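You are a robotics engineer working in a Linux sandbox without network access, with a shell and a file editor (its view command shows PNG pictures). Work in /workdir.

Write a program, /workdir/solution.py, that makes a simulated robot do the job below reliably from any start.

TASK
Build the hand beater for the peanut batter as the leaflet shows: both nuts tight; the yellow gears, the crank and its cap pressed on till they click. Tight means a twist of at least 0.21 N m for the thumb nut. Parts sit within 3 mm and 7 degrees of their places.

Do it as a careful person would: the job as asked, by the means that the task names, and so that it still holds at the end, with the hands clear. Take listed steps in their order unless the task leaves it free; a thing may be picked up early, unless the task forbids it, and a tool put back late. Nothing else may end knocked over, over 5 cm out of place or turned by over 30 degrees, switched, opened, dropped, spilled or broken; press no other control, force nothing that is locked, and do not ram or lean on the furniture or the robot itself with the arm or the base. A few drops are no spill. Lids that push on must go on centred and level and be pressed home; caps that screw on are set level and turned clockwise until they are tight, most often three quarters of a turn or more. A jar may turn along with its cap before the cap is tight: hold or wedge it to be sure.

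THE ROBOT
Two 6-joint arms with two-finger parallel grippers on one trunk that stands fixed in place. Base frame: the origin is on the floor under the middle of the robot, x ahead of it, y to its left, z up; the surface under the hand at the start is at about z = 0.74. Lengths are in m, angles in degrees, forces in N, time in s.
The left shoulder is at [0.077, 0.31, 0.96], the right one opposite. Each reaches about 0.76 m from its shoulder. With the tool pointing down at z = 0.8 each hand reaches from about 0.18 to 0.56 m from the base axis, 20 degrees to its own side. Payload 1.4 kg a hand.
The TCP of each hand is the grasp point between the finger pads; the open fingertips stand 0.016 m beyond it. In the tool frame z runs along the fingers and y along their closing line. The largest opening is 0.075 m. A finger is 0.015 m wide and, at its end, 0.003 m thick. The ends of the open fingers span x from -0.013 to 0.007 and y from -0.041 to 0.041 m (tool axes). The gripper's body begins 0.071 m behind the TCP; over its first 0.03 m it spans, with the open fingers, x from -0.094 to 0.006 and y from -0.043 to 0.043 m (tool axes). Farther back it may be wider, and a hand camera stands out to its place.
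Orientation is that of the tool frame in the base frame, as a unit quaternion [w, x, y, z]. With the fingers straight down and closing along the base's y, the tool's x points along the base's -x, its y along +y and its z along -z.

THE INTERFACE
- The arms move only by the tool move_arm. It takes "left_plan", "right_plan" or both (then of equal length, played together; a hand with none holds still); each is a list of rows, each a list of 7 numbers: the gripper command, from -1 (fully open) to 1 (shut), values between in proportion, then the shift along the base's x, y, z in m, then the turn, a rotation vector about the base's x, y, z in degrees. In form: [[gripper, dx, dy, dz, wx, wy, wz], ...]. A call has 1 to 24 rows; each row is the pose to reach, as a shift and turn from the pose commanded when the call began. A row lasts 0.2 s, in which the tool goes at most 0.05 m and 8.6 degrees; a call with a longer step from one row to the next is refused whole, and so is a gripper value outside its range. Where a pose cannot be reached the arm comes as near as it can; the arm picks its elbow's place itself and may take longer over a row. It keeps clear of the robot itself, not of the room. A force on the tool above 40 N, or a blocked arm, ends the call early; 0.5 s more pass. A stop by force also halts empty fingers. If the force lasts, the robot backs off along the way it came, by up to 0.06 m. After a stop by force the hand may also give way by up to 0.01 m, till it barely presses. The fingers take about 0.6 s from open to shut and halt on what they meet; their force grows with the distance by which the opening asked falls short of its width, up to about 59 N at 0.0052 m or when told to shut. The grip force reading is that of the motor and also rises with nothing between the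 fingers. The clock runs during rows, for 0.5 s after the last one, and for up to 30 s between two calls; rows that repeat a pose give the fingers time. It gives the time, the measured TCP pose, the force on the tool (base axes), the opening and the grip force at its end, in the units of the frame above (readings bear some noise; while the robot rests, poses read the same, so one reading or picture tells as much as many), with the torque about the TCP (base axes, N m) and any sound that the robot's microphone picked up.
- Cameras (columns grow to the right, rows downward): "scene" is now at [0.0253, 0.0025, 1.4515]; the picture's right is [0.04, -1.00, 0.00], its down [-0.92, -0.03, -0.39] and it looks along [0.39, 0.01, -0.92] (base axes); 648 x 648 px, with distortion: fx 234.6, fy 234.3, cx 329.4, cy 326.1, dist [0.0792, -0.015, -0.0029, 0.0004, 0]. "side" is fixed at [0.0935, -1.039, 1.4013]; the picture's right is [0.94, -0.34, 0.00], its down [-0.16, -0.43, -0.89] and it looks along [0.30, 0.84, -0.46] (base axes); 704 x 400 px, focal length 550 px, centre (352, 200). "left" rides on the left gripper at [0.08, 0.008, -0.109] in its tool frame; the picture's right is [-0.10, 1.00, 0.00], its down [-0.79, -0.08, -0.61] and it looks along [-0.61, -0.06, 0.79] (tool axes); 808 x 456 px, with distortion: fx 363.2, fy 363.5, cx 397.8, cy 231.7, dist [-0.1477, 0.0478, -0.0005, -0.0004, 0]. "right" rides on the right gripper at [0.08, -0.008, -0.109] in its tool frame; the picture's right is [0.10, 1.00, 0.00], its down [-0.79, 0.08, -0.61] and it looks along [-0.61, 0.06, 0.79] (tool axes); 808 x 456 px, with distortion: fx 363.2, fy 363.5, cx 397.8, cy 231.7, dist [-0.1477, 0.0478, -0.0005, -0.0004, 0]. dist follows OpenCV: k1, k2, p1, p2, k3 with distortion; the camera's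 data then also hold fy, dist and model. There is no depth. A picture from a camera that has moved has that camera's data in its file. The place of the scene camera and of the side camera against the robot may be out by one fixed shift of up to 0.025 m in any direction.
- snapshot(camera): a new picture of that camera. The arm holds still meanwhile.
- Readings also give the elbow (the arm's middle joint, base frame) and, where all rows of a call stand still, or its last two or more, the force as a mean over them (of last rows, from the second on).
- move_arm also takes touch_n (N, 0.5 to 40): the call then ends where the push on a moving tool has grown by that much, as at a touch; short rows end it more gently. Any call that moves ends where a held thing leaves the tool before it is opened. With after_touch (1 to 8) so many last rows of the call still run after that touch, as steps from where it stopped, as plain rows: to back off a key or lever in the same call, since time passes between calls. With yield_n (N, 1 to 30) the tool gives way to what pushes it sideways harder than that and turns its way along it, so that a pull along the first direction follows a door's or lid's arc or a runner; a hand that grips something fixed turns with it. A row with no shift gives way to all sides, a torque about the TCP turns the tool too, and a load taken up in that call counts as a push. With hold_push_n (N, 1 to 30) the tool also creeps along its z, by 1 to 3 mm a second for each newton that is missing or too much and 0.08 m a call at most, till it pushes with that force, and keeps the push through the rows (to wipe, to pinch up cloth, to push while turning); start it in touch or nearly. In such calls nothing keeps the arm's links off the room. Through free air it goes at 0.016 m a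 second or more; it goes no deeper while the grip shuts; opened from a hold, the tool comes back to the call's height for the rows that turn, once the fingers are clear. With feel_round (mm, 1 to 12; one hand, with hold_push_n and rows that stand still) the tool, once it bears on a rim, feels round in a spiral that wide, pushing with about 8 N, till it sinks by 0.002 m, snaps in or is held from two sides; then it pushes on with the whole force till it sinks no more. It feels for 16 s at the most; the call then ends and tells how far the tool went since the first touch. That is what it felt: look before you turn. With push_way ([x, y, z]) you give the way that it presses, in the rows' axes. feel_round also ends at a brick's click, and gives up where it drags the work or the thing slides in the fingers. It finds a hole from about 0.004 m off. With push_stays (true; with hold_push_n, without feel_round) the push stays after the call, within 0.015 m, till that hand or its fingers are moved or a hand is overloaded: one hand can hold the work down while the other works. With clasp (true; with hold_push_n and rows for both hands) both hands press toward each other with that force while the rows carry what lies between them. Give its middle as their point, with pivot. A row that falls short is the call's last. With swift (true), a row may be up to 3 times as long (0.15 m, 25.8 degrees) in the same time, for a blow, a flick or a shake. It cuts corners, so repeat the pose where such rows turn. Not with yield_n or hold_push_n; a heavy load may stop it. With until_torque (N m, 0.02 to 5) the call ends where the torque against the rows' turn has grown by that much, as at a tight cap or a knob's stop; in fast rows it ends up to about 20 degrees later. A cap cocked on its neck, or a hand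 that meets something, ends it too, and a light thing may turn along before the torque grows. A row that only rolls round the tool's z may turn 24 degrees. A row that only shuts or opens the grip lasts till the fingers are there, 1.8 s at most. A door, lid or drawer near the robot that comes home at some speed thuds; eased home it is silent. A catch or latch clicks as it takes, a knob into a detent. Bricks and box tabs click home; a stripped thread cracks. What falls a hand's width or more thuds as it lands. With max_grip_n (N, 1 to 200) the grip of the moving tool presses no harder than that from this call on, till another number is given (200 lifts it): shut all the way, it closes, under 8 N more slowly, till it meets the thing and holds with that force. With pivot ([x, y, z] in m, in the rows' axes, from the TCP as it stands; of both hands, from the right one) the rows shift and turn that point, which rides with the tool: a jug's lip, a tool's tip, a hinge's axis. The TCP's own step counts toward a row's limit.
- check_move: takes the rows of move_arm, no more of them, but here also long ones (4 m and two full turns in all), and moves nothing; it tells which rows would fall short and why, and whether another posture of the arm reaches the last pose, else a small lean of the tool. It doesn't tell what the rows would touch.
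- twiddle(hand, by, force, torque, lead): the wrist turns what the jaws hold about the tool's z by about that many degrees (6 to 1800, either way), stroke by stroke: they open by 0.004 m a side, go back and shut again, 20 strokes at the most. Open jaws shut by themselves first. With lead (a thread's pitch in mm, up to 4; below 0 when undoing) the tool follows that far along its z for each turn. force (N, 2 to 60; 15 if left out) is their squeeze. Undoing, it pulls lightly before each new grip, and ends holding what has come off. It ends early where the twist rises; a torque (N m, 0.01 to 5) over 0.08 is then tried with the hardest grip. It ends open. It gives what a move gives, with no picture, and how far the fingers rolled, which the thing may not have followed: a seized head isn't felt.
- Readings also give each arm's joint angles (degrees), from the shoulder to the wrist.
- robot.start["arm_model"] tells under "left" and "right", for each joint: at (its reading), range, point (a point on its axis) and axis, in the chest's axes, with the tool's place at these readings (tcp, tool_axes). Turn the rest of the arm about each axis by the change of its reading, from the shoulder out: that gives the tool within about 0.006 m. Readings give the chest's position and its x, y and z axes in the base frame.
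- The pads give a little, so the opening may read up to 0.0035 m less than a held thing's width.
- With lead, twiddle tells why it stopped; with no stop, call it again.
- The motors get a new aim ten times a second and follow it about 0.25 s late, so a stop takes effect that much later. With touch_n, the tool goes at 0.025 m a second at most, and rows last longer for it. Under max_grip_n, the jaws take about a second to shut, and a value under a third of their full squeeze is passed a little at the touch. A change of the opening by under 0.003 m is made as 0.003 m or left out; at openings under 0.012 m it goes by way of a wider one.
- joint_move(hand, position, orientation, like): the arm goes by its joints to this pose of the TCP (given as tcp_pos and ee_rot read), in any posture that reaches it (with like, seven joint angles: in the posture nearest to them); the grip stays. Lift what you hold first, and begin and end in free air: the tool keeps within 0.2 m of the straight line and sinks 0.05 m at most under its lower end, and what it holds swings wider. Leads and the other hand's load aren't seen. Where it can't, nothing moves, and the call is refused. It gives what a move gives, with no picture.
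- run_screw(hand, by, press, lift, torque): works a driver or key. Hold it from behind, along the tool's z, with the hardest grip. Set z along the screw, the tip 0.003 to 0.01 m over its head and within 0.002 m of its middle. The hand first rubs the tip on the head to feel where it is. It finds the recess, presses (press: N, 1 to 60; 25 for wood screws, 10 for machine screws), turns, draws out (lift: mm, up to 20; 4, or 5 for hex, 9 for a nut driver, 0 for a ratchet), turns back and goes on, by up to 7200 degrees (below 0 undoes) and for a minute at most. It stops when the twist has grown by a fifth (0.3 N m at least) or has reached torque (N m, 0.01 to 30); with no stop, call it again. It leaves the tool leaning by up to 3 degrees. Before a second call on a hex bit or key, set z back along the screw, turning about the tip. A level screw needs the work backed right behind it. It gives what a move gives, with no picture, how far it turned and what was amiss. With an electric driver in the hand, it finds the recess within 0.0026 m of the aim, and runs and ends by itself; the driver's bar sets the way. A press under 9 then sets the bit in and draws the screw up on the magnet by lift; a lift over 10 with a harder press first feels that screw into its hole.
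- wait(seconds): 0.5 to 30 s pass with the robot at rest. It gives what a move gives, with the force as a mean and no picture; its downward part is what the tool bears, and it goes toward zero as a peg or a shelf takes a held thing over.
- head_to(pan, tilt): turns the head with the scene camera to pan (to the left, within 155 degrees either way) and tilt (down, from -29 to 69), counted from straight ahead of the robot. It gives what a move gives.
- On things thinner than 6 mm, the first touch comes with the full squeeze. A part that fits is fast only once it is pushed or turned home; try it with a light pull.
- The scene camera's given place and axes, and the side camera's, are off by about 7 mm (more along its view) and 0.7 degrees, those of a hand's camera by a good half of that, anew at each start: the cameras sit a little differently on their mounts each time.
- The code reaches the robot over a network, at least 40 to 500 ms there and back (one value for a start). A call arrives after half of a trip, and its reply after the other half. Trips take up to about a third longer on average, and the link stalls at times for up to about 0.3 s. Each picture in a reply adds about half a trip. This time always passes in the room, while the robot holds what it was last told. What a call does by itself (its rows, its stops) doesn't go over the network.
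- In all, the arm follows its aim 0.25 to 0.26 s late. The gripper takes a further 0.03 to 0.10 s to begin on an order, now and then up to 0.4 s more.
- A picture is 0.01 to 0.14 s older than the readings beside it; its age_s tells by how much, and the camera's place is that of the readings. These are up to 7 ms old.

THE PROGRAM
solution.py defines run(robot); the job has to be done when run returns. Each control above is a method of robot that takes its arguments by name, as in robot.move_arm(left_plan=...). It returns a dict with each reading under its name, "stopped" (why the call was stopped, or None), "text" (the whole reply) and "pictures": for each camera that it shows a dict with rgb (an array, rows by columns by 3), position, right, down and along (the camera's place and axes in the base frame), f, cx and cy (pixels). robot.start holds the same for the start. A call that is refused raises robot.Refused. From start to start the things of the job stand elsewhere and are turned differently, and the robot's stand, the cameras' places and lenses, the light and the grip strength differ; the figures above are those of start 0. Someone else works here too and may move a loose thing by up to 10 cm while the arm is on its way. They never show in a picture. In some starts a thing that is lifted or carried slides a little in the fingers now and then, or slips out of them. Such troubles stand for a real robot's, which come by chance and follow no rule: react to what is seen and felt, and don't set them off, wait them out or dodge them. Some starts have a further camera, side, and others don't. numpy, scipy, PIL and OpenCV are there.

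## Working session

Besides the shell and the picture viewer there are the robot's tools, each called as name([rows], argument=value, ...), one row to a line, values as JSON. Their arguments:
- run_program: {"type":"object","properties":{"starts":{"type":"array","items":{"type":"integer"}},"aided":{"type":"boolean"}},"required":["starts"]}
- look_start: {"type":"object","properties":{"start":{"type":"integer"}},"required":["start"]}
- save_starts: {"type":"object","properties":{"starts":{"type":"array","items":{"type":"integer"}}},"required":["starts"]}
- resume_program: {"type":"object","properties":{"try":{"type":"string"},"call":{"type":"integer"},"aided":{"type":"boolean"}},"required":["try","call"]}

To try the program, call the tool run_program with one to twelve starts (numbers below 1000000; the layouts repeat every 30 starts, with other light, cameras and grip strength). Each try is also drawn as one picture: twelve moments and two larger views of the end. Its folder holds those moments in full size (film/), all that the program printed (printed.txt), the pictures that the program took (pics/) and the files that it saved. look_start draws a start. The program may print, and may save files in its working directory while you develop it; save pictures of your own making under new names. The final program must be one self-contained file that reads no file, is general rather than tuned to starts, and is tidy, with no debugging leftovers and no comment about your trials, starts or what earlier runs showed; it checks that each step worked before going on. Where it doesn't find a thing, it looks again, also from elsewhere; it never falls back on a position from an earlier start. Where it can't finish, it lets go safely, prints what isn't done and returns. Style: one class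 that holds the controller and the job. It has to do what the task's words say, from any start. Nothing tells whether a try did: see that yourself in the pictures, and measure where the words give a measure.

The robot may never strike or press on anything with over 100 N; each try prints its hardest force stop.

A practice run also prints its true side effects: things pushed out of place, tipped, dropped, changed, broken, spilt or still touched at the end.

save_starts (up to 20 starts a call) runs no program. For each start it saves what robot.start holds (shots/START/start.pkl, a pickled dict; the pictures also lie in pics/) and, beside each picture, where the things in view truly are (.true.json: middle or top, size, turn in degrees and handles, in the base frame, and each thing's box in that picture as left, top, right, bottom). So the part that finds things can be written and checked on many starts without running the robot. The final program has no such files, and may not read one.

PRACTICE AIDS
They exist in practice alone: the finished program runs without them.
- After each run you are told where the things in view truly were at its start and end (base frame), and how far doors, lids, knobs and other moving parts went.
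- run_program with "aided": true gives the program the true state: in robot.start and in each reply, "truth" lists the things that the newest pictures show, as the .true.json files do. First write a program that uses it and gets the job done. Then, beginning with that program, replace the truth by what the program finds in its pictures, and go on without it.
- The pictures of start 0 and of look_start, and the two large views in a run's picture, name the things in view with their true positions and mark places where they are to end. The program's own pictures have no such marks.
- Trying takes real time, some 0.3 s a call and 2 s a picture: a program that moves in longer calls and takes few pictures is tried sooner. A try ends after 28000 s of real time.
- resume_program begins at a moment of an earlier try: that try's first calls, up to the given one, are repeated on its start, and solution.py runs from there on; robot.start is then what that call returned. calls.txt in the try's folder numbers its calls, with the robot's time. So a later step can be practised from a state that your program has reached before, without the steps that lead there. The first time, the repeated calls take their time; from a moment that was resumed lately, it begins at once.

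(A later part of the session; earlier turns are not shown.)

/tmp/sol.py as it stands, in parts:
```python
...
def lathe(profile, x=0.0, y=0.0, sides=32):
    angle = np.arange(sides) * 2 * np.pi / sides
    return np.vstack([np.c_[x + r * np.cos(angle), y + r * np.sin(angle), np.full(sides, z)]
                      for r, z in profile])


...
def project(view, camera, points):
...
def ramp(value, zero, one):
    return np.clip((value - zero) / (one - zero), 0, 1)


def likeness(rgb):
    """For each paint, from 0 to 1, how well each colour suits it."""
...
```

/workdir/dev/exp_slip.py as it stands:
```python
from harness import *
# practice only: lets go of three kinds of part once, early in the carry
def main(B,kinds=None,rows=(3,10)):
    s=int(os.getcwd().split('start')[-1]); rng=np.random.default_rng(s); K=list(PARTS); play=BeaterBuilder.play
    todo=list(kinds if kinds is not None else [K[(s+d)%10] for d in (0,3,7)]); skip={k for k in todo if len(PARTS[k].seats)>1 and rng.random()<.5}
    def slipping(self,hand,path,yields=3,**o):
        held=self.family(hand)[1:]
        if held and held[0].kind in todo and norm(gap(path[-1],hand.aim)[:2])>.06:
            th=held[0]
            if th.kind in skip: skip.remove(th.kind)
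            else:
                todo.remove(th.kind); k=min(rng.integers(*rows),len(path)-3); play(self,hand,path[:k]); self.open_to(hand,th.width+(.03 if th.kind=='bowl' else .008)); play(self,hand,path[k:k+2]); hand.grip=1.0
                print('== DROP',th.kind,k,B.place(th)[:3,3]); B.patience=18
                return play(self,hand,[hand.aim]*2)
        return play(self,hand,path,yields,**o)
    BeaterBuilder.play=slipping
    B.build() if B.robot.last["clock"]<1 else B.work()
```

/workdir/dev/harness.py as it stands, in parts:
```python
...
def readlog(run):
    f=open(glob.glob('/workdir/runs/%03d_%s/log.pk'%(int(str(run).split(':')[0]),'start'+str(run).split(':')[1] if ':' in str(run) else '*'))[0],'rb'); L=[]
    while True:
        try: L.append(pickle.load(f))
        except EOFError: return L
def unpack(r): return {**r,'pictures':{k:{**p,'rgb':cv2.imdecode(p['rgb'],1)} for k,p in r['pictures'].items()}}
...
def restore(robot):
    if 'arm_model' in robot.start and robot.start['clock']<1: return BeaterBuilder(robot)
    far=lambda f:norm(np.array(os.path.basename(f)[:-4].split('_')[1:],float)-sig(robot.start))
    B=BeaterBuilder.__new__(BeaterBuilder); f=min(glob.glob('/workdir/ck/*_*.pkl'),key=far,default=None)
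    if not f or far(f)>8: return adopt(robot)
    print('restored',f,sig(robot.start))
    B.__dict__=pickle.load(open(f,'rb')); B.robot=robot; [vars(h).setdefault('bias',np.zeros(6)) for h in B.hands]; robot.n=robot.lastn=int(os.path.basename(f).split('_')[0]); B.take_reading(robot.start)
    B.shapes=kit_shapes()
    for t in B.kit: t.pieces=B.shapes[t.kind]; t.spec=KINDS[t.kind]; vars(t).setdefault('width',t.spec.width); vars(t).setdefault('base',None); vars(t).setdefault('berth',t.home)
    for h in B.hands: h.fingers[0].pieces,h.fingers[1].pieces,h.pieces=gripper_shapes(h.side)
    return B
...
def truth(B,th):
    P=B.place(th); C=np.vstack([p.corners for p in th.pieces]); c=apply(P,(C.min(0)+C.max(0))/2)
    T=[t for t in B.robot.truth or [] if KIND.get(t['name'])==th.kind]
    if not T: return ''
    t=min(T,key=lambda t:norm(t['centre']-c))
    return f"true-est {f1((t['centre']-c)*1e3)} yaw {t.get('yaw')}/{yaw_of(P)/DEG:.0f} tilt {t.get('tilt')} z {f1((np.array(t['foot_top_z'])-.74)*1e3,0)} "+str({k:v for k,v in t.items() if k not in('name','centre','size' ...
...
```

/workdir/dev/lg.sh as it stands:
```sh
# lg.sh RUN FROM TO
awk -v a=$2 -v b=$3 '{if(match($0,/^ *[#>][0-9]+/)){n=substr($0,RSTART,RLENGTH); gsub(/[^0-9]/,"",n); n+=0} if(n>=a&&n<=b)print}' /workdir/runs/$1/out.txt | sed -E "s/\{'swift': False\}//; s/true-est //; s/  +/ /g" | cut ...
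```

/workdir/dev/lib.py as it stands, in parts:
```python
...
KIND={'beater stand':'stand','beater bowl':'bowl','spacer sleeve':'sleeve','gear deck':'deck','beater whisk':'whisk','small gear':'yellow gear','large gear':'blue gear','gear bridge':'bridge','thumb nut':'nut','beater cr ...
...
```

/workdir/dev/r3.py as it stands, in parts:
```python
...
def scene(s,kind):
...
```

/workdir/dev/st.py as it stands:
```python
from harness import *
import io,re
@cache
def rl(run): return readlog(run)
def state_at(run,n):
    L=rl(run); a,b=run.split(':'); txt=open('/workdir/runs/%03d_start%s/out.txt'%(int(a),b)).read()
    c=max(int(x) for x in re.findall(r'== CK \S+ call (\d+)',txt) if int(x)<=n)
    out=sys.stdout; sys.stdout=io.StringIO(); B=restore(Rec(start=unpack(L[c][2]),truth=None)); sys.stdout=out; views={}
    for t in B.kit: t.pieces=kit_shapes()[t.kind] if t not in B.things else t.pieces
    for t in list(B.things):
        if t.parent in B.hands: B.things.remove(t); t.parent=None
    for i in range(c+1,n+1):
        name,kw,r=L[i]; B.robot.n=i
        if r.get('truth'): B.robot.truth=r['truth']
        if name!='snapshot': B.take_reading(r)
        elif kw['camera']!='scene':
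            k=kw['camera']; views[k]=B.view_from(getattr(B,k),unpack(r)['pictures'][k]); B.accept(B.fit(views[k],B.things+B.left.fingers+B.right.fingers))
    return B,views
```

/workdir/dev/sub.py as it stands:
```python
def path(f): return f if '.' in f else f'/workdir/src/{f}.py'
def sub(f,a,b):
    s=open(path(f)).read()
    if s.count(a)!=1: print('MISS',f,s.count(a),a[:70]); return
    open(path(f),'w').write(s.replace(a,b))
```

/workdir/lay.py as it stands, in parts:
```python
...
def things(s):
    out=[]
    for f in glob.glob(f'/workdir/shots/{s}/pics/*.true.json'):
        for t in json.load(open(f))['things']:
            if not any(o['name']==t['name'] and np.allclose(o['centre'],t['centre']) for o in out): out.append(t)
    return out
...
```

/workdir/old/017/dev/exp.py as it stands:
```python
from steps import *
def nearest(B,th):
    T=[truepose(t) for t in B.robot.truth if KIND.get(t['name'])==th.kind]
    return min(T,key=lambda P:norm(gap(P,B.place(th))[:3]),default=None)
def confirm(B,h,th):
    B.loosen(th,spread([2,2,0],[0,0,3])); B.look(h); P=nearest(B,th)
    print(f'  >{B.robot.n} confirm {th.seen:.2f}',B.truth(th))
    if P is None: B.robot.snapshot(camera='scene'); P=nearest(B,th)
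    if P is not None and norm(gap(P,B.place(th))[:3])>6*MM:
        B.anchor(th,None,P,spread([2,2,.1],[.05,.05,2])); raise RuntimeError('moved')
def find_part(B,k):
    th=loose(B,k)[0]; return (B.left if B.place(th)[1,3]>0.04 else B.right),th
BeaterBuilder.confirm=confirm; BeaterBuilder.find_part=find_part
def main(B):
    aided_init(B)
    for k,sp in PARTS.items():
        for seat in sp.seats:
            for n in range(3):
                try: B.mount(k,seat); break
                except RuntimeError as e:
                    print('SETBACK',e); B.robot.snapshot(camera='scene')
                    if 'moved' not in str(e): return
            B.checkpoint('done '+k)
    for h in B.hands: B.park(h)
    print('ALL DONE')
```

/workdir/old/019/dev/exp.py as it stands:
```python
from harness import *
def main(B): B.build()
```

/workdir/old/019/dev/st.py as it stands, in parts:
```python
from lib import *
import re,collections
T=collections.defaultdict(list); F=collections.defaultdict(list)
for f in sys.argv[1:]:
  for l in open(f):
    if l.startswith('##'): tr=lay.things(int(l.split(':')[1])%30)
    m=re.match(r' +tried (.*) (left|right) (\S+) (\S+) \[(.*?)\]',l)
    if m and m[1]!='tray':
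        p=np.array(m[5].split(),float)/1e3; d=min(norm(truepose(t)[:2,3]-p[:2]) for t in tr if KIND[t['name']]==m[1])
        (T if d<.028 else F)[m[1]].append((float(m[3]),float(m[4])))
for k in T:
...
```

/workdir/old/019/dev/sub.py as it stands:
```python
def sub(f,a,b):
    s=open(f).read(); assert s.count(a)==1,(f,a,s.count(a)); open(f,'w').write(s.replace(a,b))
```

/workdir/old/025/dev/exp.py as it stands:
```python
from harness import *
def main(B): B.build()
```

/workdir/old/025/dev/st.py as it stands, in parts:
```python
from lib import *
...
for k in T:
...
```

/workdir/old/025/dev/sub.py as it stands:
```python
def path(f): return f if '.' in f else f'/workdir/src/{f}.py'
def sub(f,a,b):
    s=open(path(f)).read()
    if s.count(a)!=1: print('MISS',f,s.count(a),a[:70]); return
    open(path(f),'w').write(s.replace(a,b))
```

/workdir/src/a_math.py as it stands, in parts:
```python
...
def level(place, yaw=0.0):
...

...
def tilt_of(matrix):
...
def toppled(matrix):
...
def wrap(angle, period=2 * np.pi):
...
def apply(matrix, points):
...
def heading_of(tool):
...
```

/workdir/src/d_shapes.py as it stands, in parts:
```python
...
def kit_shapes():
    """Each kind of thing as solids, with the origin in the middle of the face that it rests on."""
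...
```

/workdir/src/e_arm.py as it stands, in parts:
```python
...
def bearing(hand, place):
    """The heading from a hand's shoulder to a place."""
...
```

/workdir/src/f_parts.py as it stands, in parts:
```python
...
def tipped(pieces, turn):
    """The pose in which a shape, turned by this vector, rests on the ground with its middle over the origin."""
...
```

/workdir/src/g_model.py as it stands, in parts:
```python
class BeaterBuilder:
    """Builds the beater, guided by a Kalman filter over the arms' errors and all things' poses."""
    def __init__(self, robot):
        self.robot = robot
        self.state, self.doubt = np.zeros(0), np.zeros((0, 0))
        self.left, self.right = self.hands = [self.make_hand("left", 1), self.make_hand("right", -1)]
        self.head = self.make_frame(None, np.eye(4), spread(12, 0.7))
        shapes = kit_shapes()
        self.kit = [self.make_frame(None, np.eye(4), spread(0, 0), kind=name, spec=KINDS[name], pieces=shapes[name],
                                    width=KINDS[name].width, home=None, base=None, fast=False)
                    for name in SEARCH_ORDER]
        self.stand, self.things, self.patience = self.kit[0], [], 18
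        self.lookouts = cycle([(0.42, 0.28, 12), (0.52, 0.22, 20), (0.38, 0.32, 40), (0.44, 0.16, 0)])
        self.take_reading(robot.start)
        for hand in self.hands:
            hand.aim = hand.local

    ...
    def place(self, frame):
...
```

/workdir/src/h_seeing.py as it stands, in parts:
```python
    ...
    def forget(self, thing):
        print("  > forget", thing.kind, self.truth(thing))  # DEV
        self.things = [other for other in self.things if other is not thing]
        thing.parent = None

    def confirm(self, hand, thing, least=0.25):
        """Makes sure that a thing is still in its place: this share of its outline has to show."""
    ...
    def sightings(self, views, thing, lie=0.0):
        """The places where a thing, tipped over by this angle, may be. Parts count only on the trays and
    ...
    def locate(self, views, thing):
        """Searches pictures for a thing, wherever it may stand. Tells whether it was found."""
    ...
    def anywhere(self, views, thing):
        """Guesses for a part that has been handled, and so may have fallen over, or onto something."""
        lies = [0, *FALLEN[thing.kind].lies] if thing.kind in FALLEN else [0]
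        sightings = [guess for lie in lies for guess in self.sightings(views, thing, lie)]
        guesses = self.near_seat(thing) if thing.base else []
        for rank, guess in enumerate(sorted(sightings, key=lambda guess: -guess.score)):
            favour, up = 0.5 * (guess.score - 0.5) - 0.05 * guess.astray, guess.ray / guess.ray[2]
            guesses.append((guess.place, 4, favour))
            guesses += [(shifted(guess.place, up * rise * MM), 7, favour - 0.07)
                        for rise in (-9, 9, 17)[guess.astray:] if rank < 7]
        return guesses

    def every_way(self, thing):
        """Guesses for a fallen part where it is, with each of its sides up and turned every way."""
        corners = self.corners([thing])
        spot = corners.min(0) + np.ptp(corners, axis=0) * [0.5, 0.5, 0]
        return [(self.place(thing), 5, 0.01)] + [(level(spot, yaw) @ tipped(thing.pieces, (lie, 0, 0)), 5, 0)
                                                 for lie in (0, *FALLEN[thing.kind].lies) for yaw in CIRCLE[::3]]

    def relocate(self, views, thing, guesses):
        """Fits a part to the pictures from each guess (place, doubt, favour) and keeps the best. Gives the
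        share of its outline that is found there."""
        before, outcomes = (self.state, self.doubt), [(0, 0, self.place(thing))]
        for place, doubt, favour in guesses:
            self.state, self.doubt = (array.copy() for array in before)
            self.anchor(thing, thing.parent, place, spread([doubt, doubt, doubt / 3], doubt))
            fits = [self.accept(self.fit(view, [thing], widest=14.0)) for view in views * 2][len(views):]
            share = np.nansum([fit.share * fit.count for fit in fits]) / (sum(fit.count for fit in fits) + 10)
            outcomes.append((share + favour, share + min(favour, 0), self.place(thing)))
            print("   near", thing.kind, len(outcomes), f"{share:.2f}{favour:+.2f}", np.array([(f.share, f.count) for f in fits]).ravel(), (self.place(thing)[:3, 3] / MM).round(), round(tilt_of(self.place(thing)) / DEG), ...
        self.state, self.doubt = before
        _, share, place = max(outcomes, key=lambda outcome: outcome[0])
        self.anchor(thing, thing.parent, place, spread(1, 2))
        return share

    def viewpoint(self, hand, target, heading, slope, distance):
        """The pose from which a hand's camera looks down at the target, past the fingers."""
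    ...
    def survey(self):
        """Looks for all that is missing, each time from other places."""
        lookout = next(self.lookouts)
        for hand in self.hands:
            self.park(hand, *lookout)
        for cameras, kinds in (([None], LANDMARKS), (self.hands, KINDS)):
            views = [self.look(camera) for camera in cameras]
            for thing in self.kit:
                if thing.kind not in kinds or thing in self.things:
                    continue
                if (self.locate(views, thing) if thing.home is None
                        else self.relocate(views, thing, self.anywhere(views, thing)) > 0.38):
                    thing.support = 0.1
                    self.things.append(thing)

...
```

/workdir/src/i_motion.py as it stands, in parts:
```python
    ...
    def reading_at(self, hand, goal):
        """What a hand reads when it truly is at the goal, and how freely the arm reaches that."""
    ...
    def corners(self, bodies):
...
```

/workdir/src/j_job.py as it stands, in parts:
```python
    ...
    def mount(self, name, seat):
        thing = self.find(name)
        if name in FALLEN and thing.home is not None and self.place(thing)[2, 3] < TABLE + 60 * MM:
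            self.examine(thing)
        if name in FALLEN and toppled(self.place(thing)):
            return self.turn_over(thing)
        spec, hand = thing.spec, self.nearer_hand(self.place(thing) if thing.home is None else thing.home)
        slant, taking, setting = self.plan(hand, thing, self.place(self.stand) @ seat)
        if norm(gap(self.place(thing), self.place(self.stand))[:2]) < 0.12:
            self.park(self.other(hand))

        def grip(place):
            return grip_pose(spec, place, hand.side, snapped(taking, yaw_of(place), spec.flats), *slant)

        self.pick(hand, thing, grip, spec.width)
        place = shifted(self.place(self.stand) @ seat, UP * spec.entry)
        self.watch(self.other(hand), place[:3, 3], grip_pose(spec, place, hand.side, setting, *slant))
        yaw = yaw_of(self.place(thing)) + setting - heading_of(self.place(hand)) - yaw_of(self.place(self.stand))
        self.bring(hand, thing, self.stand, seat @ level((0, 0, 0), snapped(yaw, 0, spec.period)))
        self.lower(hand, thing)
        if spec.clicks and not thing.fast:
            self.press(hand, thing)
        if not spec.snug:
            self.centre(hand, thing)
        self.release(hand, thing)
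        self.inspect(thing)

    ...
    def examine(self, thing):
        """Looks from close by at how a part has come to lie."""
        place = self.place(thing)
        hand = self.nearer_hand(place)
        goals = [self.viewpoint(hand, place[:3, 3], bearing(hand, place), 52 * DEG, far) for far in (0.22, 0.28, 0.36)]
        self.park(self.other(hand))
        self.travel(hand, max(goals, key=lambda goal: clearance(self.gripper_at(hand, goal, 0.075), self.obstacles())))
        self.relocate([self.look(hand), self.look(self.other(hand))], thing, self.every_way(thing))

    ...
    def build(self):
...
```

```bash
cd /workdir; bash dev/lg.sh 032_start206 1060 1079 | grep -v "tried\|near\| fit " | cut -c1-330 | sed -E 's/F\[.*lag\[[^]]*\]//'; cd dev; python - <<'E'
from st import *
L=rl('32:206')
for i in range(1060,1085):
    if 'right_plan' in L[i][1]: print(i,L[i][2]['right_joint angles'],L[i][2]['right_tcp_pos'])
print(L[0][2]['arm_model']['right']['range'])
E
python - 1 <<'E'
from r3 import *
B,th=scene(26,'cap'); h=B.right
for x in (.35,.42,.6):
  for y in (-.33,-.1):
    P=level([x,y,.755]); print(x,y,[[round(B.reading_at(h,B.viewpoint(h,P[:3,3],bearing(h,P),s*DEG,d))[1]/DEG) for d in (.22,.28,.36)] for s in (42,52,62,70)])
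E
```

```text
 #1060 r 4r d[0.8 -1.3 0.1 -0.5 -0.1 0.2] z765.1  
 >1060 down cap [-0.4 0.4 4.0 -0.5 0.3 0.5] 
 #1061 r 9r d[1.4 34.9 16.8 -1.5 0.1 0.9] z773.3  
 > forget cap [-4.6 2.4 -1.0] yaw -1.0/40 tilt 90 z [6 31] 
 #1062 l 7r d[-9.0 116.8 0.8 0.3 0.6 -27.9] z977.6  
 #1063 r 24r d[-121.4 -102.4 200.1 50.7 39.1 72.8] z893.7  {'right hand out of reach, approached as far 
 #1067 l 13r d[26.5 -273.7 -0.9 -0.9 -0.2 40.1] z975.4  
 #1068 r 21r d[-153.0 106.0 80.5 28.3 24.0 83.4] z898.5  {'right hand out of reach, approached as far as
 #1072 l 9r d[-17.0 156.7 0.7 0.8 -0.1 -12.2] z980.6  
 #1073 r 23r d[-174.6 -40.0 75.4 28.9 26.4 95.5] z906.7  {'right hand out of reach, approached as far a
 #1077 l 4r d[-0.5 0.7 -0.9 -0.1 0.0 0.3] z979.1  
 #1078 r 24r d[-24.4 -40.6 -57.3 33.0 26.5 79.6] z913.3  {'right hand out of reach, approached as far as t
1060 [15.7, 50.1, 0.0, 93.2, 59.9, 138.6, 111.5] [0.4205, -0.2997, 0.7651]
1061 [20.5, 52.3, 0.0, 87.2, 68.0, 137.0, 116.8] [0.4222, -0.2656, 0.7733]
1063 [20.7, 40.0, 0.0, 79.4, 88.1, 137.1, 116.5] [0.4213, -0.2649, 0.8937]
1068 [20.7, 38.9, 0.0, 79.9, 87.9, 137.1, 116.1] [0.4206, -0.265, 0.8985]
1073 [20.3, 37.3, 0.0, 80.2, 87.8, 137.2, 114.7] [0.4206, -0.2678, 0.9067]
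1078 [20.3, 35.9, 0.0, 80.7, 87.7, 137.4, 114.2] [0.42, -0.2684, 0.9133]
1082 [20.2, 35.2, 0.0, 81.0, 87.7, 137.4, 114.2] [0.4188, -0.2694, 0.9163]
1084 [-7.6, 31.0, 0.0, 100.2, 52.4, 87.9, 78.4] [0.4188, -0.2988, 0.832]
[[-148.0, 173.0], [-88.0, 118.0], [0.0, 0.0], [2.0, 175.0], [-88.0, 88.0], [2.0, 178.0], [-118.0, 118.0]]
0.35 -0.33 [[26, 26, 31], [38, 38, 27], [33, 32, 19], [29, 27, 11]]
0.35 -0.1 [[38, 36, 37], [33, 34, 32], [27, 28, 19], [23, 22, 7]]
0.42 -0.33 [[37, 37, 38], [32, 33, 32], [27, 27, 20], [22, 21, 7]]
0.42 -0.1 [[33, 35, 36], [28, 29, 29], [21, 22, 17], [15, 14, 0]]
0.6 -0.33 [[20, 24, 27], [11, 15, 17], [-57, -57, -57], [-57, -57, -57]]
0.6 -0.1 [[16, 20, 23], [-57, 8, 12], [-57, -57, -57], [-57, -57, -57]]
```

```bash
cd /workdir/dev; python - <<'E'
from sub import sub
sub('i_motion','''        """The goal, leant away from the shoulder as far as the arm needs it."""
        axis = rot(UP * bearing(hand, goal)) @ [0, -1, 0]
        for least, angle in product((spare, spare / 3), np.radians(np.arange(0, 45, 2))):
''','''        """The goal, leant or else also swung away from the shoulder as far as the arm needs it."""
        lean = rot(UP * bearing(hand, goal)) @ [0, -1, 0]
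        swing = UP * np.sign(wrap(bearing(hand, goal) - heading_of(goal)))
        for axis, least, angle in product((lean, lean + swing), (spare, spare / 3), np.radians(np.arange(0, 45, 2))):
''')
sub('j_job','bearing(hand, place), 52 * DEG','bearing(hand, place), 48 * DEG')
sub('f_parts','holds=[(0, 13)], width=20.6, tips=15','holds=[(48, 28)], width=17.4, tips=15')
sub('d_shapes','lathe([(10.3, 0), (10.3, 11.4), (8.3, 12.8), (1, 14)]))','lathe([(10.3, 0), (10.3, 11.1), (6, 13.3), (1, 14)]), rod(5, 0, 9))')
E
cat > /tmp/t1.py <<'E'
from st import *
run=os.environ['RUN']; L=rl(run); kind='cap'
for n in eval(os.environ['N']):
    B,V=state_at(run,n+1); th=[t for t in B.kit if t.kind==kind][0]; th.pieces=kit_shapes()[kind]; th.base=None
    if th in B.things: B.things.remove(th)
    vs=[V['right'],V['left']]; o=sys.stdout; sys.stdout=io.StringIO(); B.relocate(vs,th,B.anywhere(vs,th)); sys.stdout=s=io.StringIO(); B.relocate(vs,th,B.every_way(th)); sys.stdout=o
    best={}
    for m in re.finditer(r'cap \d+ ([\d.]+)\S+ \[.*?\] \[.*?\] (\d+) (-?\d+)',s.getvalue()):
        sh,t,y=map(float,m.groups()); k='up' if t<40 else 'down' if t>140 else f'side{round(y/45)*45%360}'; best[k]=max(best.get(k,0),sh)
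    print(n,B.truth(th)[9:58],sorted(best.items(),key=lambda e:-e[1])[:3],flush=True)
E
(RUN=32:206 N=947,987,1033,1124,1208,1294 python - < /tmp/t1.py > /tmp/a.txt 2>&1 & RUN=32:206 N=1380,1467,1507,1553,1617,1660 python - < /tmp/t1.py > /tmp/b.txt 2>&1; wait); cut -c1-170 /tmp/a.txt /tmp/b.txt
```

```text
947 [-6.0 -0.7 -0.9] yaw -95.0/-150 tilt 0 z [8 22]  [('up', 0.66), ('down', 0.52), ('side180', 0.46)]
987 [-6.4 -0.3 -0.6] yaw 154.0/-11 tilt 84 z [4 33]  [('side270', 0.59), ('side90', 0.49)]
1033 [-5.7 -0.4 -0.8] yaw -38.0/-150 tilt 0 z [8 22]  [('up', 0.66), ('down', 0.53), ('side180', 0.44)]
1124 [-6.3 -0.8 -2.8] yaw 20.0/-90 tilt 180 z [8 22]  [('up', 0.64), ('down', 0.63), ('side180', 0.41)]
1208 [-4.6 -1.6 -0.7] yaw 116.0/121 tilt 0 z [8 22]  [('up', 0.66), ('down', 0.52), ('side180', 0.44)]
1294 [-5.2 -0.3 -2.8] yaw -160.0/-88 tilt 180 z [8 22] [('up', 0.66), ('down', 0.63), ('side180', 0.44)]
1380 [-5.6 -1.3 -3.0] yaw 107.0/-149 tilt 180 z [8 22] [('up', 0.64), ('down', 0.6), ('side180', 0.43)]
1467 [-5.2 -0.9 -0.8] yaw -5.0/-1 tilt 0 z [8 22]  [('up', 0.66), ('down', 0.52), ('side180', 0.43)]
1507 [-5.1 -1.2 -1.0] yaw 169.0/-7 tilt 90 z [6 31]  [('side270', 0.54), ('side90', 0.44)]
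1553 [-5.5 -0.5 -0.9] yaw 16.0/-92 tilt 0 z [8 22]  [('up', 0.66), ('down', 0.52), ('side180', 0.42)]
1617 [-5.0 -0.5 -0.9] yaw -1.0/-179 tilt 90 z [4 33]  [('side90', 0.58), ('side270', 0.38)]
1660 [-4.9 0.0 -0.7] yaw 20.0/-1 tilt 0 z [8 22]  [('up', 0.66), ('down', 0.52), ('side180', 0.41)]
```

```bash
cd /workdir/dev; python - <<'E'
from sub import sub
sub('h_seeing','''    def relocate(self, views, thing, guesses):
        """Fits a part to the pictures from each guess (place, doubt, favour) and keeps the best. Gives the
        share of its outline that is found there."""
''','''    def relocate(self, views, thing, guesses, ballast=10):
        """Fits a part to the pictures from each guess (place, doubt, favour) and keeps the best. Gives the
        share of its outline that is found there. The ballast of missed points lets the fuller outline win."""
''')
sub('h_seeing','for fit in fits) + 10)','for fit in fits) + ballast)')
sub('h_seeing','if share + favour > 0.36 or doubt == 2','if share + favour > (0.36 if ballast < 20 else 0.24) or doubt == 2')
sub('j_job','self.every_way(thing))','self.every_way(thing), 100)')
sub('h_seeing','[(self.place(thing), 5, 0.01)] + [(level(spot, yaw) @ tipped(thing.pieces, (lie, 0, 0)), 5, 0)\n                                                 for','[(self.place(thing), 5, 0)] + [(level(spot, yaw) @ tipped(thing.pieces, (lie, 0, 0)), 5, 0)\n                                              for')
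sub('h_seeing','''                if (self.locate(views, thing) if thing.home is None
                        else self.relocate(views, thing, self.anywhere(views, thing)) > 0.38):
''','''                if (thing.lost and self.relocate(views, thing, self.anywhere(views, thing)) > 0.38
                        or thing.home is None and self.locate(views, thing)):
''')
sub('h_seeing','''        thing.parent = None

    def confirm''','''        thing.parent, thing.lost = None, thing.kind in PARTS

    def confirm''')
sub('g_model','home=None, base=None, fast=False)','home=None, base=None, fast=False, lost=False)')
sub('harness.py',"vars(t).setdefault('base',None);","vars(t).setdefault('base',None); vars(t).setdefault('lost',t not in B.things);")
sub('st.py',"    for t in list(B.things):","    for t in B.kit: t.pieces=kit_shapes()[t.kind] if t.kind=='cap' else t.pieces\n    for t in list(B.things):")
E
(RUN=32:206 N=947,987,1033,1124,1208,1294 python - < /tmp/t1.py > /tmp/a.txt 2>&1 & RUN=32:206 N=1380,1467,1507,1553,1617,1660 python - < /tmp/t1.py > /tmp/b.txt 2>&1; wait); cut -c1-170 /tmp/a.txt /tmp/b.txt
```

```text
947 [-6.0 -0.7 -0.9] yaw -95.0/-150 tilt 0 z [8 22]  [('up', 0.66), ('down', 0.52), ('side180', 0.46)]
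987 [-6.4 -0.3 -0.6] yaw 154.0/-11 tilt 84 z [4 33]  [('side270', 0.59), ('side90', 0.49)]
1033 [-5.7 -0.4 -0.8] yaw -38.0/-150 tilt 0 z [8 22]  [('up', 0.66), ('down', 0.53), ('side180', 0.44)]
1124 [-6.2 -0.7 -3.0] yaw 20.0/-149 tilt 180 z [8 22]  [('up', 0.64), ('down', 0.63), ('side180', 0.41)]
1208 [-4.6 -1.6 -0.7] yaw 116.0/121 tilt 0 z [8 22]  [('up', 0.66), ('down', 0.52), ('side180', 0.44)]
1294 [-5.1 -0.3 -2.9] yaw -160.0/-119 tilt 180 z [8 22 [('up', 0.66), ('down', 0.63), ('side180', 0.44)]
1380 [-5.6 -1.3 -3.0] yaw 107.0/-149 tilt 180 z [8 22] [('up', 0.64), ('down', 0.6), ('side180', 0.43)]
1467 [-5.2 -0.9 -0.8] yaw -5.0/-1 tilt 0 z [8 22]  [('up', 0.66), ('down', 0.52), ('side180', 0.43)]
1507 [-5.1 -1.2 -1.0] yaw 169.0/-7 tilt 90 z [6 31]  [('side270', 0.54), ('side90', 0.44)]
1553 [-5.4 -0.6 -1.0] yaw 16.0/151 tilt 0 z [8 22]  [('up', 0.66), ('down', 0.52), ('side180', 0.42)]
1617 [-5.0 -0.5 -0.9] yaw -1.0/-179 tilt 90 z [4 33]  [('side90', 0.58), ('side270', 0.38)]
1660 [-4.9 0.0 -0.7] yaw 20.0/-1 tilt 0 z [8 22]  [('up', 0.66), ('down', 0.52), ('side180', 0.41)]
```

```bash
cd /workdir/dev; sed -i 's/B.every_way(th))/B.every_way(th),100)/' /tmp/t1.py; cp /tmp/t1.py capt.py
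(RUN=32:206 N=947,987,1033,1124,1208,1294 python - < /tmp/t1.py > /tmp/a.txt 2>&1 & RUN=32:206 N=1380,1467,1507,1553,1617,1660 python - < /tmp/t1.py > /tmp/b.txt 2>&1; wait); cut -c1-170 /tmp/a.txt /tmp/b.txt | sed -E 's/\[-.*tilt/tilt/'
```

```text
947 tilt 0 z [8 22]  [('up', 0.32), ('down', 0.29)]
987 tilt 84 z [4 33]  [('side270', 0.29), ('side90', 0.27)]
1033 tilt 0 z [8 22]  [('up', 0.33), ('down', 0.3)]
1124 tilt 180 z [8 22]  [('down', 0.35), ('up', 0.32)]
1208 tilt 0 z [8 22]  [('up', 0.33), ('down', 0.3)]
1294 tilt 180 z [8 22] [('down', 0.36), ('up', 0.33)]
1380 tilt 180 z [8 22] [('down', 0.34), ('up', 0.31)]
1467 tilt 0 z [8 22]  [('up', 0.33), ('down', 0.3)]
1507 tilt 90 z [6 31]  [('side270', 0.31)]
1553 tilt 0 z [8 22]  [('up', 0.33), ('down', 0.29)]
1617 tilt 90 z [4 33]  [('side90', 0.28)]
1660 tilt 0 z [8 22]  [('up', 0.33), ('down', 0.3)]
```

```bash
cd /workdir/dev; python - <<'E'
from sub import sub
sub('h_seeing','''                if (thing.lost and self.relocate(views, thing, self.anywhere(views, thing)) > 0.38
                        or thing.home is None and self.locate(views, thing)):
''','''                if (thing.home is None and self.locate(views, thing)
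                        or thing.lost and self.relocate(views, thing, self.anywhere(views, thing)) > 0.38):
''')
sub('h_seeing','''        """Guesses for a part that has been handled, and so may have fallen over, or onto something."""
        lies = [0, *FALLEN''','''        """Guesses for a part that got lost, and so may have fallen over, or onto something."""
        lies = [0, 40 * DEG, *FALLEN''')
s=open('/workdir/src/h_seeing.py').read(); a=s.index('        return [(self.place(thing), 5, 0)]'); b=s.index('    def relocate')
open('/workdir/src/h_seeing.py','w').write(s[:a]+'''        places = [level(spot, yaw) @ tipped(thing.pieces, (lie, 0, 0))
                  for lie, yaw in product((0, *FALLEN[thing.kind].lies), CIRCLE[::3])]
        return [(place, 5, -0.05 * toppled(place) * (thing.home is None)) for place in [self.place(thing)] + places]

'''+s[b:])
sub('j_job','name in FALLEN and thing.home is not None and','name in FALLEN and thing.lost and')
E
cat > /tmp/t1.py <<'E'
from st import *
for run,kinds,last in eval(os.environ['N']):
  L=rl(run)
  for n in [i for i in range(last) if L[i][0]=='snapshot' and L[i][1]['camera']=='right'][-4:]:
    B,V=state_at(run,n); vs=[V['left'],V['right']]; out=f'{run} {n}'
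    for kind in kinds:
        th=[t for t in B.kit if t.kind==kind and t not in B.things][0]; th.base=None
        o=sys.stdout; sys.stdout=io.StringIO(); sh=B.relocate(vs,th,B.anywhere(vs,th)); sys.stdout=o
        out+=f' | {kind} {sh:.2f} t{tilt_of(B.place(th))/DEG:.0f} '+B.truth(th)[9:].split(' z')[0]
        if sh>.38: B.things.append(th)
    print(out,flush=True)
E
(N="[('32:202',['bridge','blue gear'],404),('32:209',['bridge'],433)]" python - < /tmp/t1.py > /tmp/a.txt 2>&1 & N="[('32:204',['sleeve'],205),('32:207',['sleeve'],204)]" python - < /tmp/t1.py > /tmp/b.txt 2>&1; wait); cut -c1-170 /tmp/a.txt /tmp/b.txt; python r3.py 1 6 crank
```

```text
32:202 388 | bridge 0.50 t85 [-26.4 -2.7 0.1] yaw -97.0/-97 tilt 85 | blue gear 0.38 t40 [-25.7 -2.5 -0.6] yaw -96.0/83 tilt 42
32:202 393 | bridge 0.55 t86 [-26.8 -2.9 0.1] yaw -97.0/-97 tilt 85 | blue gear 0.49 t42 [-25.9 -2.6 -0.2] yaw -96.0/80 tilt 42
32:202 398 | bridge 0.44 t85 [-27.0 -3.1 0.7] yaw -97.0/-97 tilt 85 | blue gear 0.37 t43 [-26.3 -3.5 0.2] yaw -96.0/87 tilt 42
32:202 403 | bridge 0.46 t86 [-26.9 -2.3 0.3] yaw -97.0/-97 tilt 85 | blue gear 0.49 t41 [-26.0 -2.2 -0.1] yaw -96.0/91 tilt 42
32:209 417 | bridge 0.53 t85 [-14.1 -5.3 0.5] yaw -92.0/-91 tilt 85
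32:209 422 | bridge 0.58 t85 [-13.8 -5.0 0.4] yaw -92.0/-91 tilt 85
32:209 427 | bridge 0.57 t85 [-13.1 -5.1 0.1] yaw -92.0/-91 tilt 85
32:209 432 | bridge 0.64 t86 [-13.0 -4.9 -0.4] yaw -92.0/-91 tilt 85
32:204 189 | sleeve 0.63 t88 [-5.9 1.7 -1.3] yaw -176.0/2 tilt 90
32:204 194 | sleeve 0.61 t90 [-6.5 1.5 -0.7] yaw -176.0/4 tilt 90
32:204 199 | sleeve 0.51 t91 [-7.2 2.5 -0.0] yaw -176.0/-176 tilt 90
32:204 204 | sleeve 0.63 t89 [-6.6 2.7 -0.8] yaw -176.0/-175 tilt 90
32:207 188 | sleeve 0.21 t93 [104.7 50.5 37.7] yaw -149.0/-84 tilt 0
32:207 193 | sleeve 0.25 t93 [22.8 37.7 39.6] yaw -149.0/88 tilt 0
32:207 198 | sleeve 0.17 t92 [104.6 50.9 36.8] yaw -149.0/-88 tilt 0
32:207 203 | sleeve 0.18 t92 [0.9 39.6 35.7] yaw -149.0/87 tilt 0
crank s14 lie89 [ 0.46 -0.22] foot-109 | h71 l-24 r-0 e1.0 > h-20 l58 r-0 t8 e1.0 5s
crank s7 lie-89 [ 0.45 -0.3 ] foot-123 | h57 l-14 r0 e1.0 > h-50 l60 r0 t15 e1.0 5s
crank s19 lie89 [ 0.4 -0.2] foot104 | h-76 l-34 r-0 e0.8 > h-50 l55 r0 t0 e1.0 5s
crank s24 lie-89 [ 0.43 -0.24] foot-107 | h73 l-24 r0 e0.9 > h70 l58 r0 t8 e1.0 5s
crank s29 lie-89 [ 0.43 -0.27] foot-176 | h4 l-14 r0 e1.0 > h-50 l60 r0 t15 e1.0 6s
crank s0 lie89 [ 0.47 -0.24] foot-97 | h83 l-34 r-0 e0.9 > h-40 l55 r0 t0 e1.0 5s
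```

```bash
cd /workdir/dev; cat > /tmp/t2.py <<'E'
from st import *
ims=[]
for n in (188,193,198,203):
    B,V=state_at('32:207',n); th=[t for t in B.kit if t.kind=='sleeve' and t not in B.things][0]; c=[.42,.194,.748]
    vs=[V['left'],V['right']]; print(n,' '.join(f'{g.score:.2f}{(apply(g.place,[0,0,.033])*1e3).round()}' for g in B.sightings(vs,th,np.pi/2) if g.score>.3))
    for v in vs:
        p=project(v,B.place(v.camera),np.array(c)); ims.append(cv2.resize(cv2.getRectSubPix(v.rgb,(110,90),tuple(map(float,np.clip(p,0,v.size-1))))[::-1,::-1],None,fx=2,fy=2))
cv2.imwrite('/workdir/v/m.png',np.vstack([np.hstack(ims[0::2]),np.hstack(ims[1::2])])[:,:,::-1])
E
python - < /tmp/t2.py | cut -c1-250
```

```text
188 0.46[379. -66. 749.] 0.51[451. -56. 749.] 0.50[484. -57. 749.] 0.44[506. -57. 749.] 0.42[527. -56. 749.]
193 0.41[464. -48. 749.] 0.39[487. -48. 749.]
198 0.43[464. 226. 749.] 0.42[411. 227. 749.] 0.42[380. -69. 749.] 0.42[438. 227. 749.] 0.55[566. -62. 749.] 0.53[531. -61. 749.] 0.51[510. -61. 749.] 0.49[584. -62. 749.]
203 0.48[445. -56. 749.] 0.45[465. -55. 749.] 0.42[485. -55. 749.]
```

View /workdir/v/m.png

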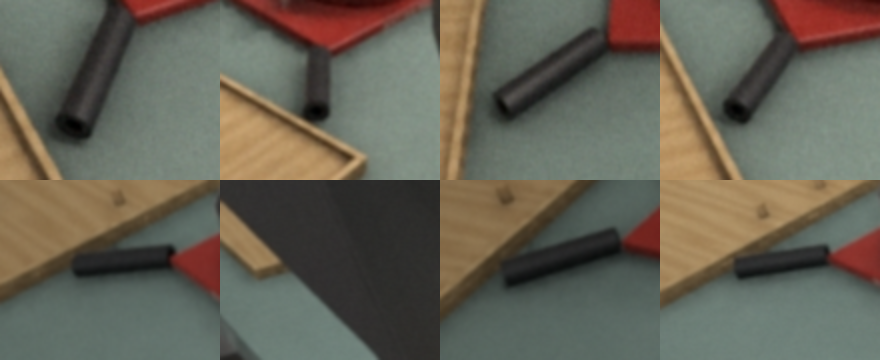

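```bash
cd /workdir/dev; python - <<'E'
from sub import sub
sub('c_vision','''    suits = likeness(view.smooth)
    ground''','''    suits, light = likeness(view.smooth), view.smooth.max(2) + 1
    suits[BLACK] *= ramp(light / cv2.blur(light, (71, 71)), 0.85, 0.65)
    ground''')
E
cat > first.py <<'E'
# replay the first two surveys of logged runs
from harness import *
import io
out=sys.stdout
for run in sys.argv[1:]:
    L=readlog(run)[:30]; it=iter(L[1:])
    class R:
        start=unpack(L[0][2]); Refused=KeyError; n=0; truth=L[0][2].get('truth')
        def tell(s,h): pass
        def __getattr__(s,name):
            def call(**kw):
                while True:
                    e=next(it)
                    if e[0]==name: return unpack(e[2])
            return call
    BeaterBuilder.note=lambda *a:0; sys.stdout=io.StringIO(); B=BeaterBuilder(R()); B.work=lambda:0; B.build(); B.survey(); n1=len(B.things); B.survey(); sys.stdout=out
    T=L[0][2]['truth']; E=[]
    for th in B.things:
        if th.kind!='tray':
            C=B.corners([th]); c=(C.min(0)+C.max(0))/2; E.append(min((t['centre']-c for t in T if KIND.get(t['name'])==th.kind),key=norm))
    E=np.array(E); print(run,n1,len(B.things),[t.kind for t in B.kit if t not in B.things],[t.kind for t in B.kit if t.lost],'worst',round(norm(E-np.median(E,0),axis=1).max()*1e3,1),flush=True)
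E
(N="[('32:207',['sleeve'],204),('27:63',['sleeve'],115)]" python - < /tmp/t1.py > /tmp/a.txt 2>&1 &  python first.py 32:{200..209} > /tmp/b.txt 2>&1; wait); cut -c1-170 /tmp/a.txt /tmp/b.txt
```

```text
Still running in the background as job /tmp/bash_jobs.1000/ee304291dd13 (pid 10469).
```

```bash
sleep 60; cut -c1-170 /tmp/a.txt /tmp/b.txt; cat /tmp/bash_jobs.1000/ee304291dd13/rc
```

```text
32:207 188 | sleeve 0.49 t91 [-11.5 0.9 -0.6] yaw 40.0/-141 tilt 90
32:207 193 | sleeve 0.39 t90 [-11.7 1.3 -0.8] yaw 40.0/38 tilt 90
32:207 198 | sleeve 0.49 t91 [-11.3 1.2 -0.7] yaw 40.0/-141 tilt 90
32:207 203 | sleeve 0.52 t90 [-11.3 0.9 -0.8] yaw 40.0/-141 tilt 90
27:63 99 | sleeve 0.39 t92 [-4.4 -7.4 0.3] yaw 14.0/6 tilt 92
27:63 104 | sleeve 0.44 t89 [-2.0 -6.1 -0.2] yaw 14.0/-171 tilt 92
27:63 109 | sleeve 0.41 t89 [1.4 -11.7 -0.7] yaw 14.0/-174 tilt 92
27:63 114 | sleeve 0.20 t40 [-69.6 -312.9 -9.2] yaw 14.0/91 tilt 92
32:200 16 16 ['whisk'] [] worst 2.9
32:201 16 17 [] [] worst 3.4
32:202 14 16 ['whisk'] [] worst 2.6
32:203 15 17 [] [] worst 7.0
32:204 16 17 [] [] worst 2.8
32:205 16 17 [] [] worst 3.8
32:206 16 17 [] [] worst 3.6
32:207 15 17 [] [] worst 2.8
32:208 17 17 [] [] worst 4.2
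32:209 16 16 ['whisk'] [] worst 5.4
0
```

```bash
cd /workdir; ls; ls runs | tail -20; cat dev/exp.py; wc -l src/*; cat /tmp/bash_jobs.1000/ee304291dd13/stdout | tail -30
```

```text
__pycache__
ck
dev
lay.py
old
pics
runs
shots
show
solution.py
src
start0
v
026_start108
026_start109
026_start110
026_start116
027_start62
027_start63
028_start86
029_start86
030_start101
031_start101
032_start200
032_start201
032_start202
032_start203
032_start204
032_start205
032_start206
032_start207
032_start208
032_start209
from exp_slip import main
  111 src/a_math.py
  111 src/b_solids.py
  192 src/c_vision.py
   62 src/d_shapes.py
   78 src/e_arm.py
   68 src/f_parts.py
  161 src/g_model.py
  174 src/h_seeing.py
  143 src/i_motion.py
  436 src/j_job.py
 1536 total
32:207 188 | sleeve 0.49 t91 [-11.5 0.9 -0.6] yaw 40.0/-141 tilt 90
32:207 193 | sleeve 0.39 t90 [-11.7 1.3 -0.8] yaw 40.0/38 tilt 90
32:207 198 | sleeve 0.49 t91 [-11.3 1.2 -0.7] yaw 40.0/-141 tilt 90
32:207 203 | sleeve 0.52 t90 [-11.3 0.9 -0.8] yaw 40.0/-141 tilt 90
27:63 99 | sleeve 0.39 t92 [-4.4 -7.4 0.3] yaw 14.0/6 tilt 92
27:63 104 | sleeve 0.44 t89 [-2.0 -6.1 -0.2] yaw 14.0/-171 tilt 92
27:63 109 | sleeve 0.41 t89 [1.4 -11.7 -0.7] yaw 14.0/-174 tilt 92
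27:63 114 | sleeve 0.20 t40 [-69.6 -312.9 -9.2] yaw 14.0/91 tilt 92
32:200 16 16 ['whisk'] [] worst 2.9
32:201 16 17 [] [] worst 3.4
32:202 14 16 ['whisk'] [] worst 2.6
32:203 15 17 [] [] worst 7.0
32:204 16 17 [] [] worst 2.8
32:205 16 17 [] [] worst 3.8
32:206 16 17 [] [] worst 3.6
32:207 15 17 [] [] worst 2.8
32:208 17 17 [] [] worst 4.2
32:209 16 16 ['whisk'] [] worst 5.4
```

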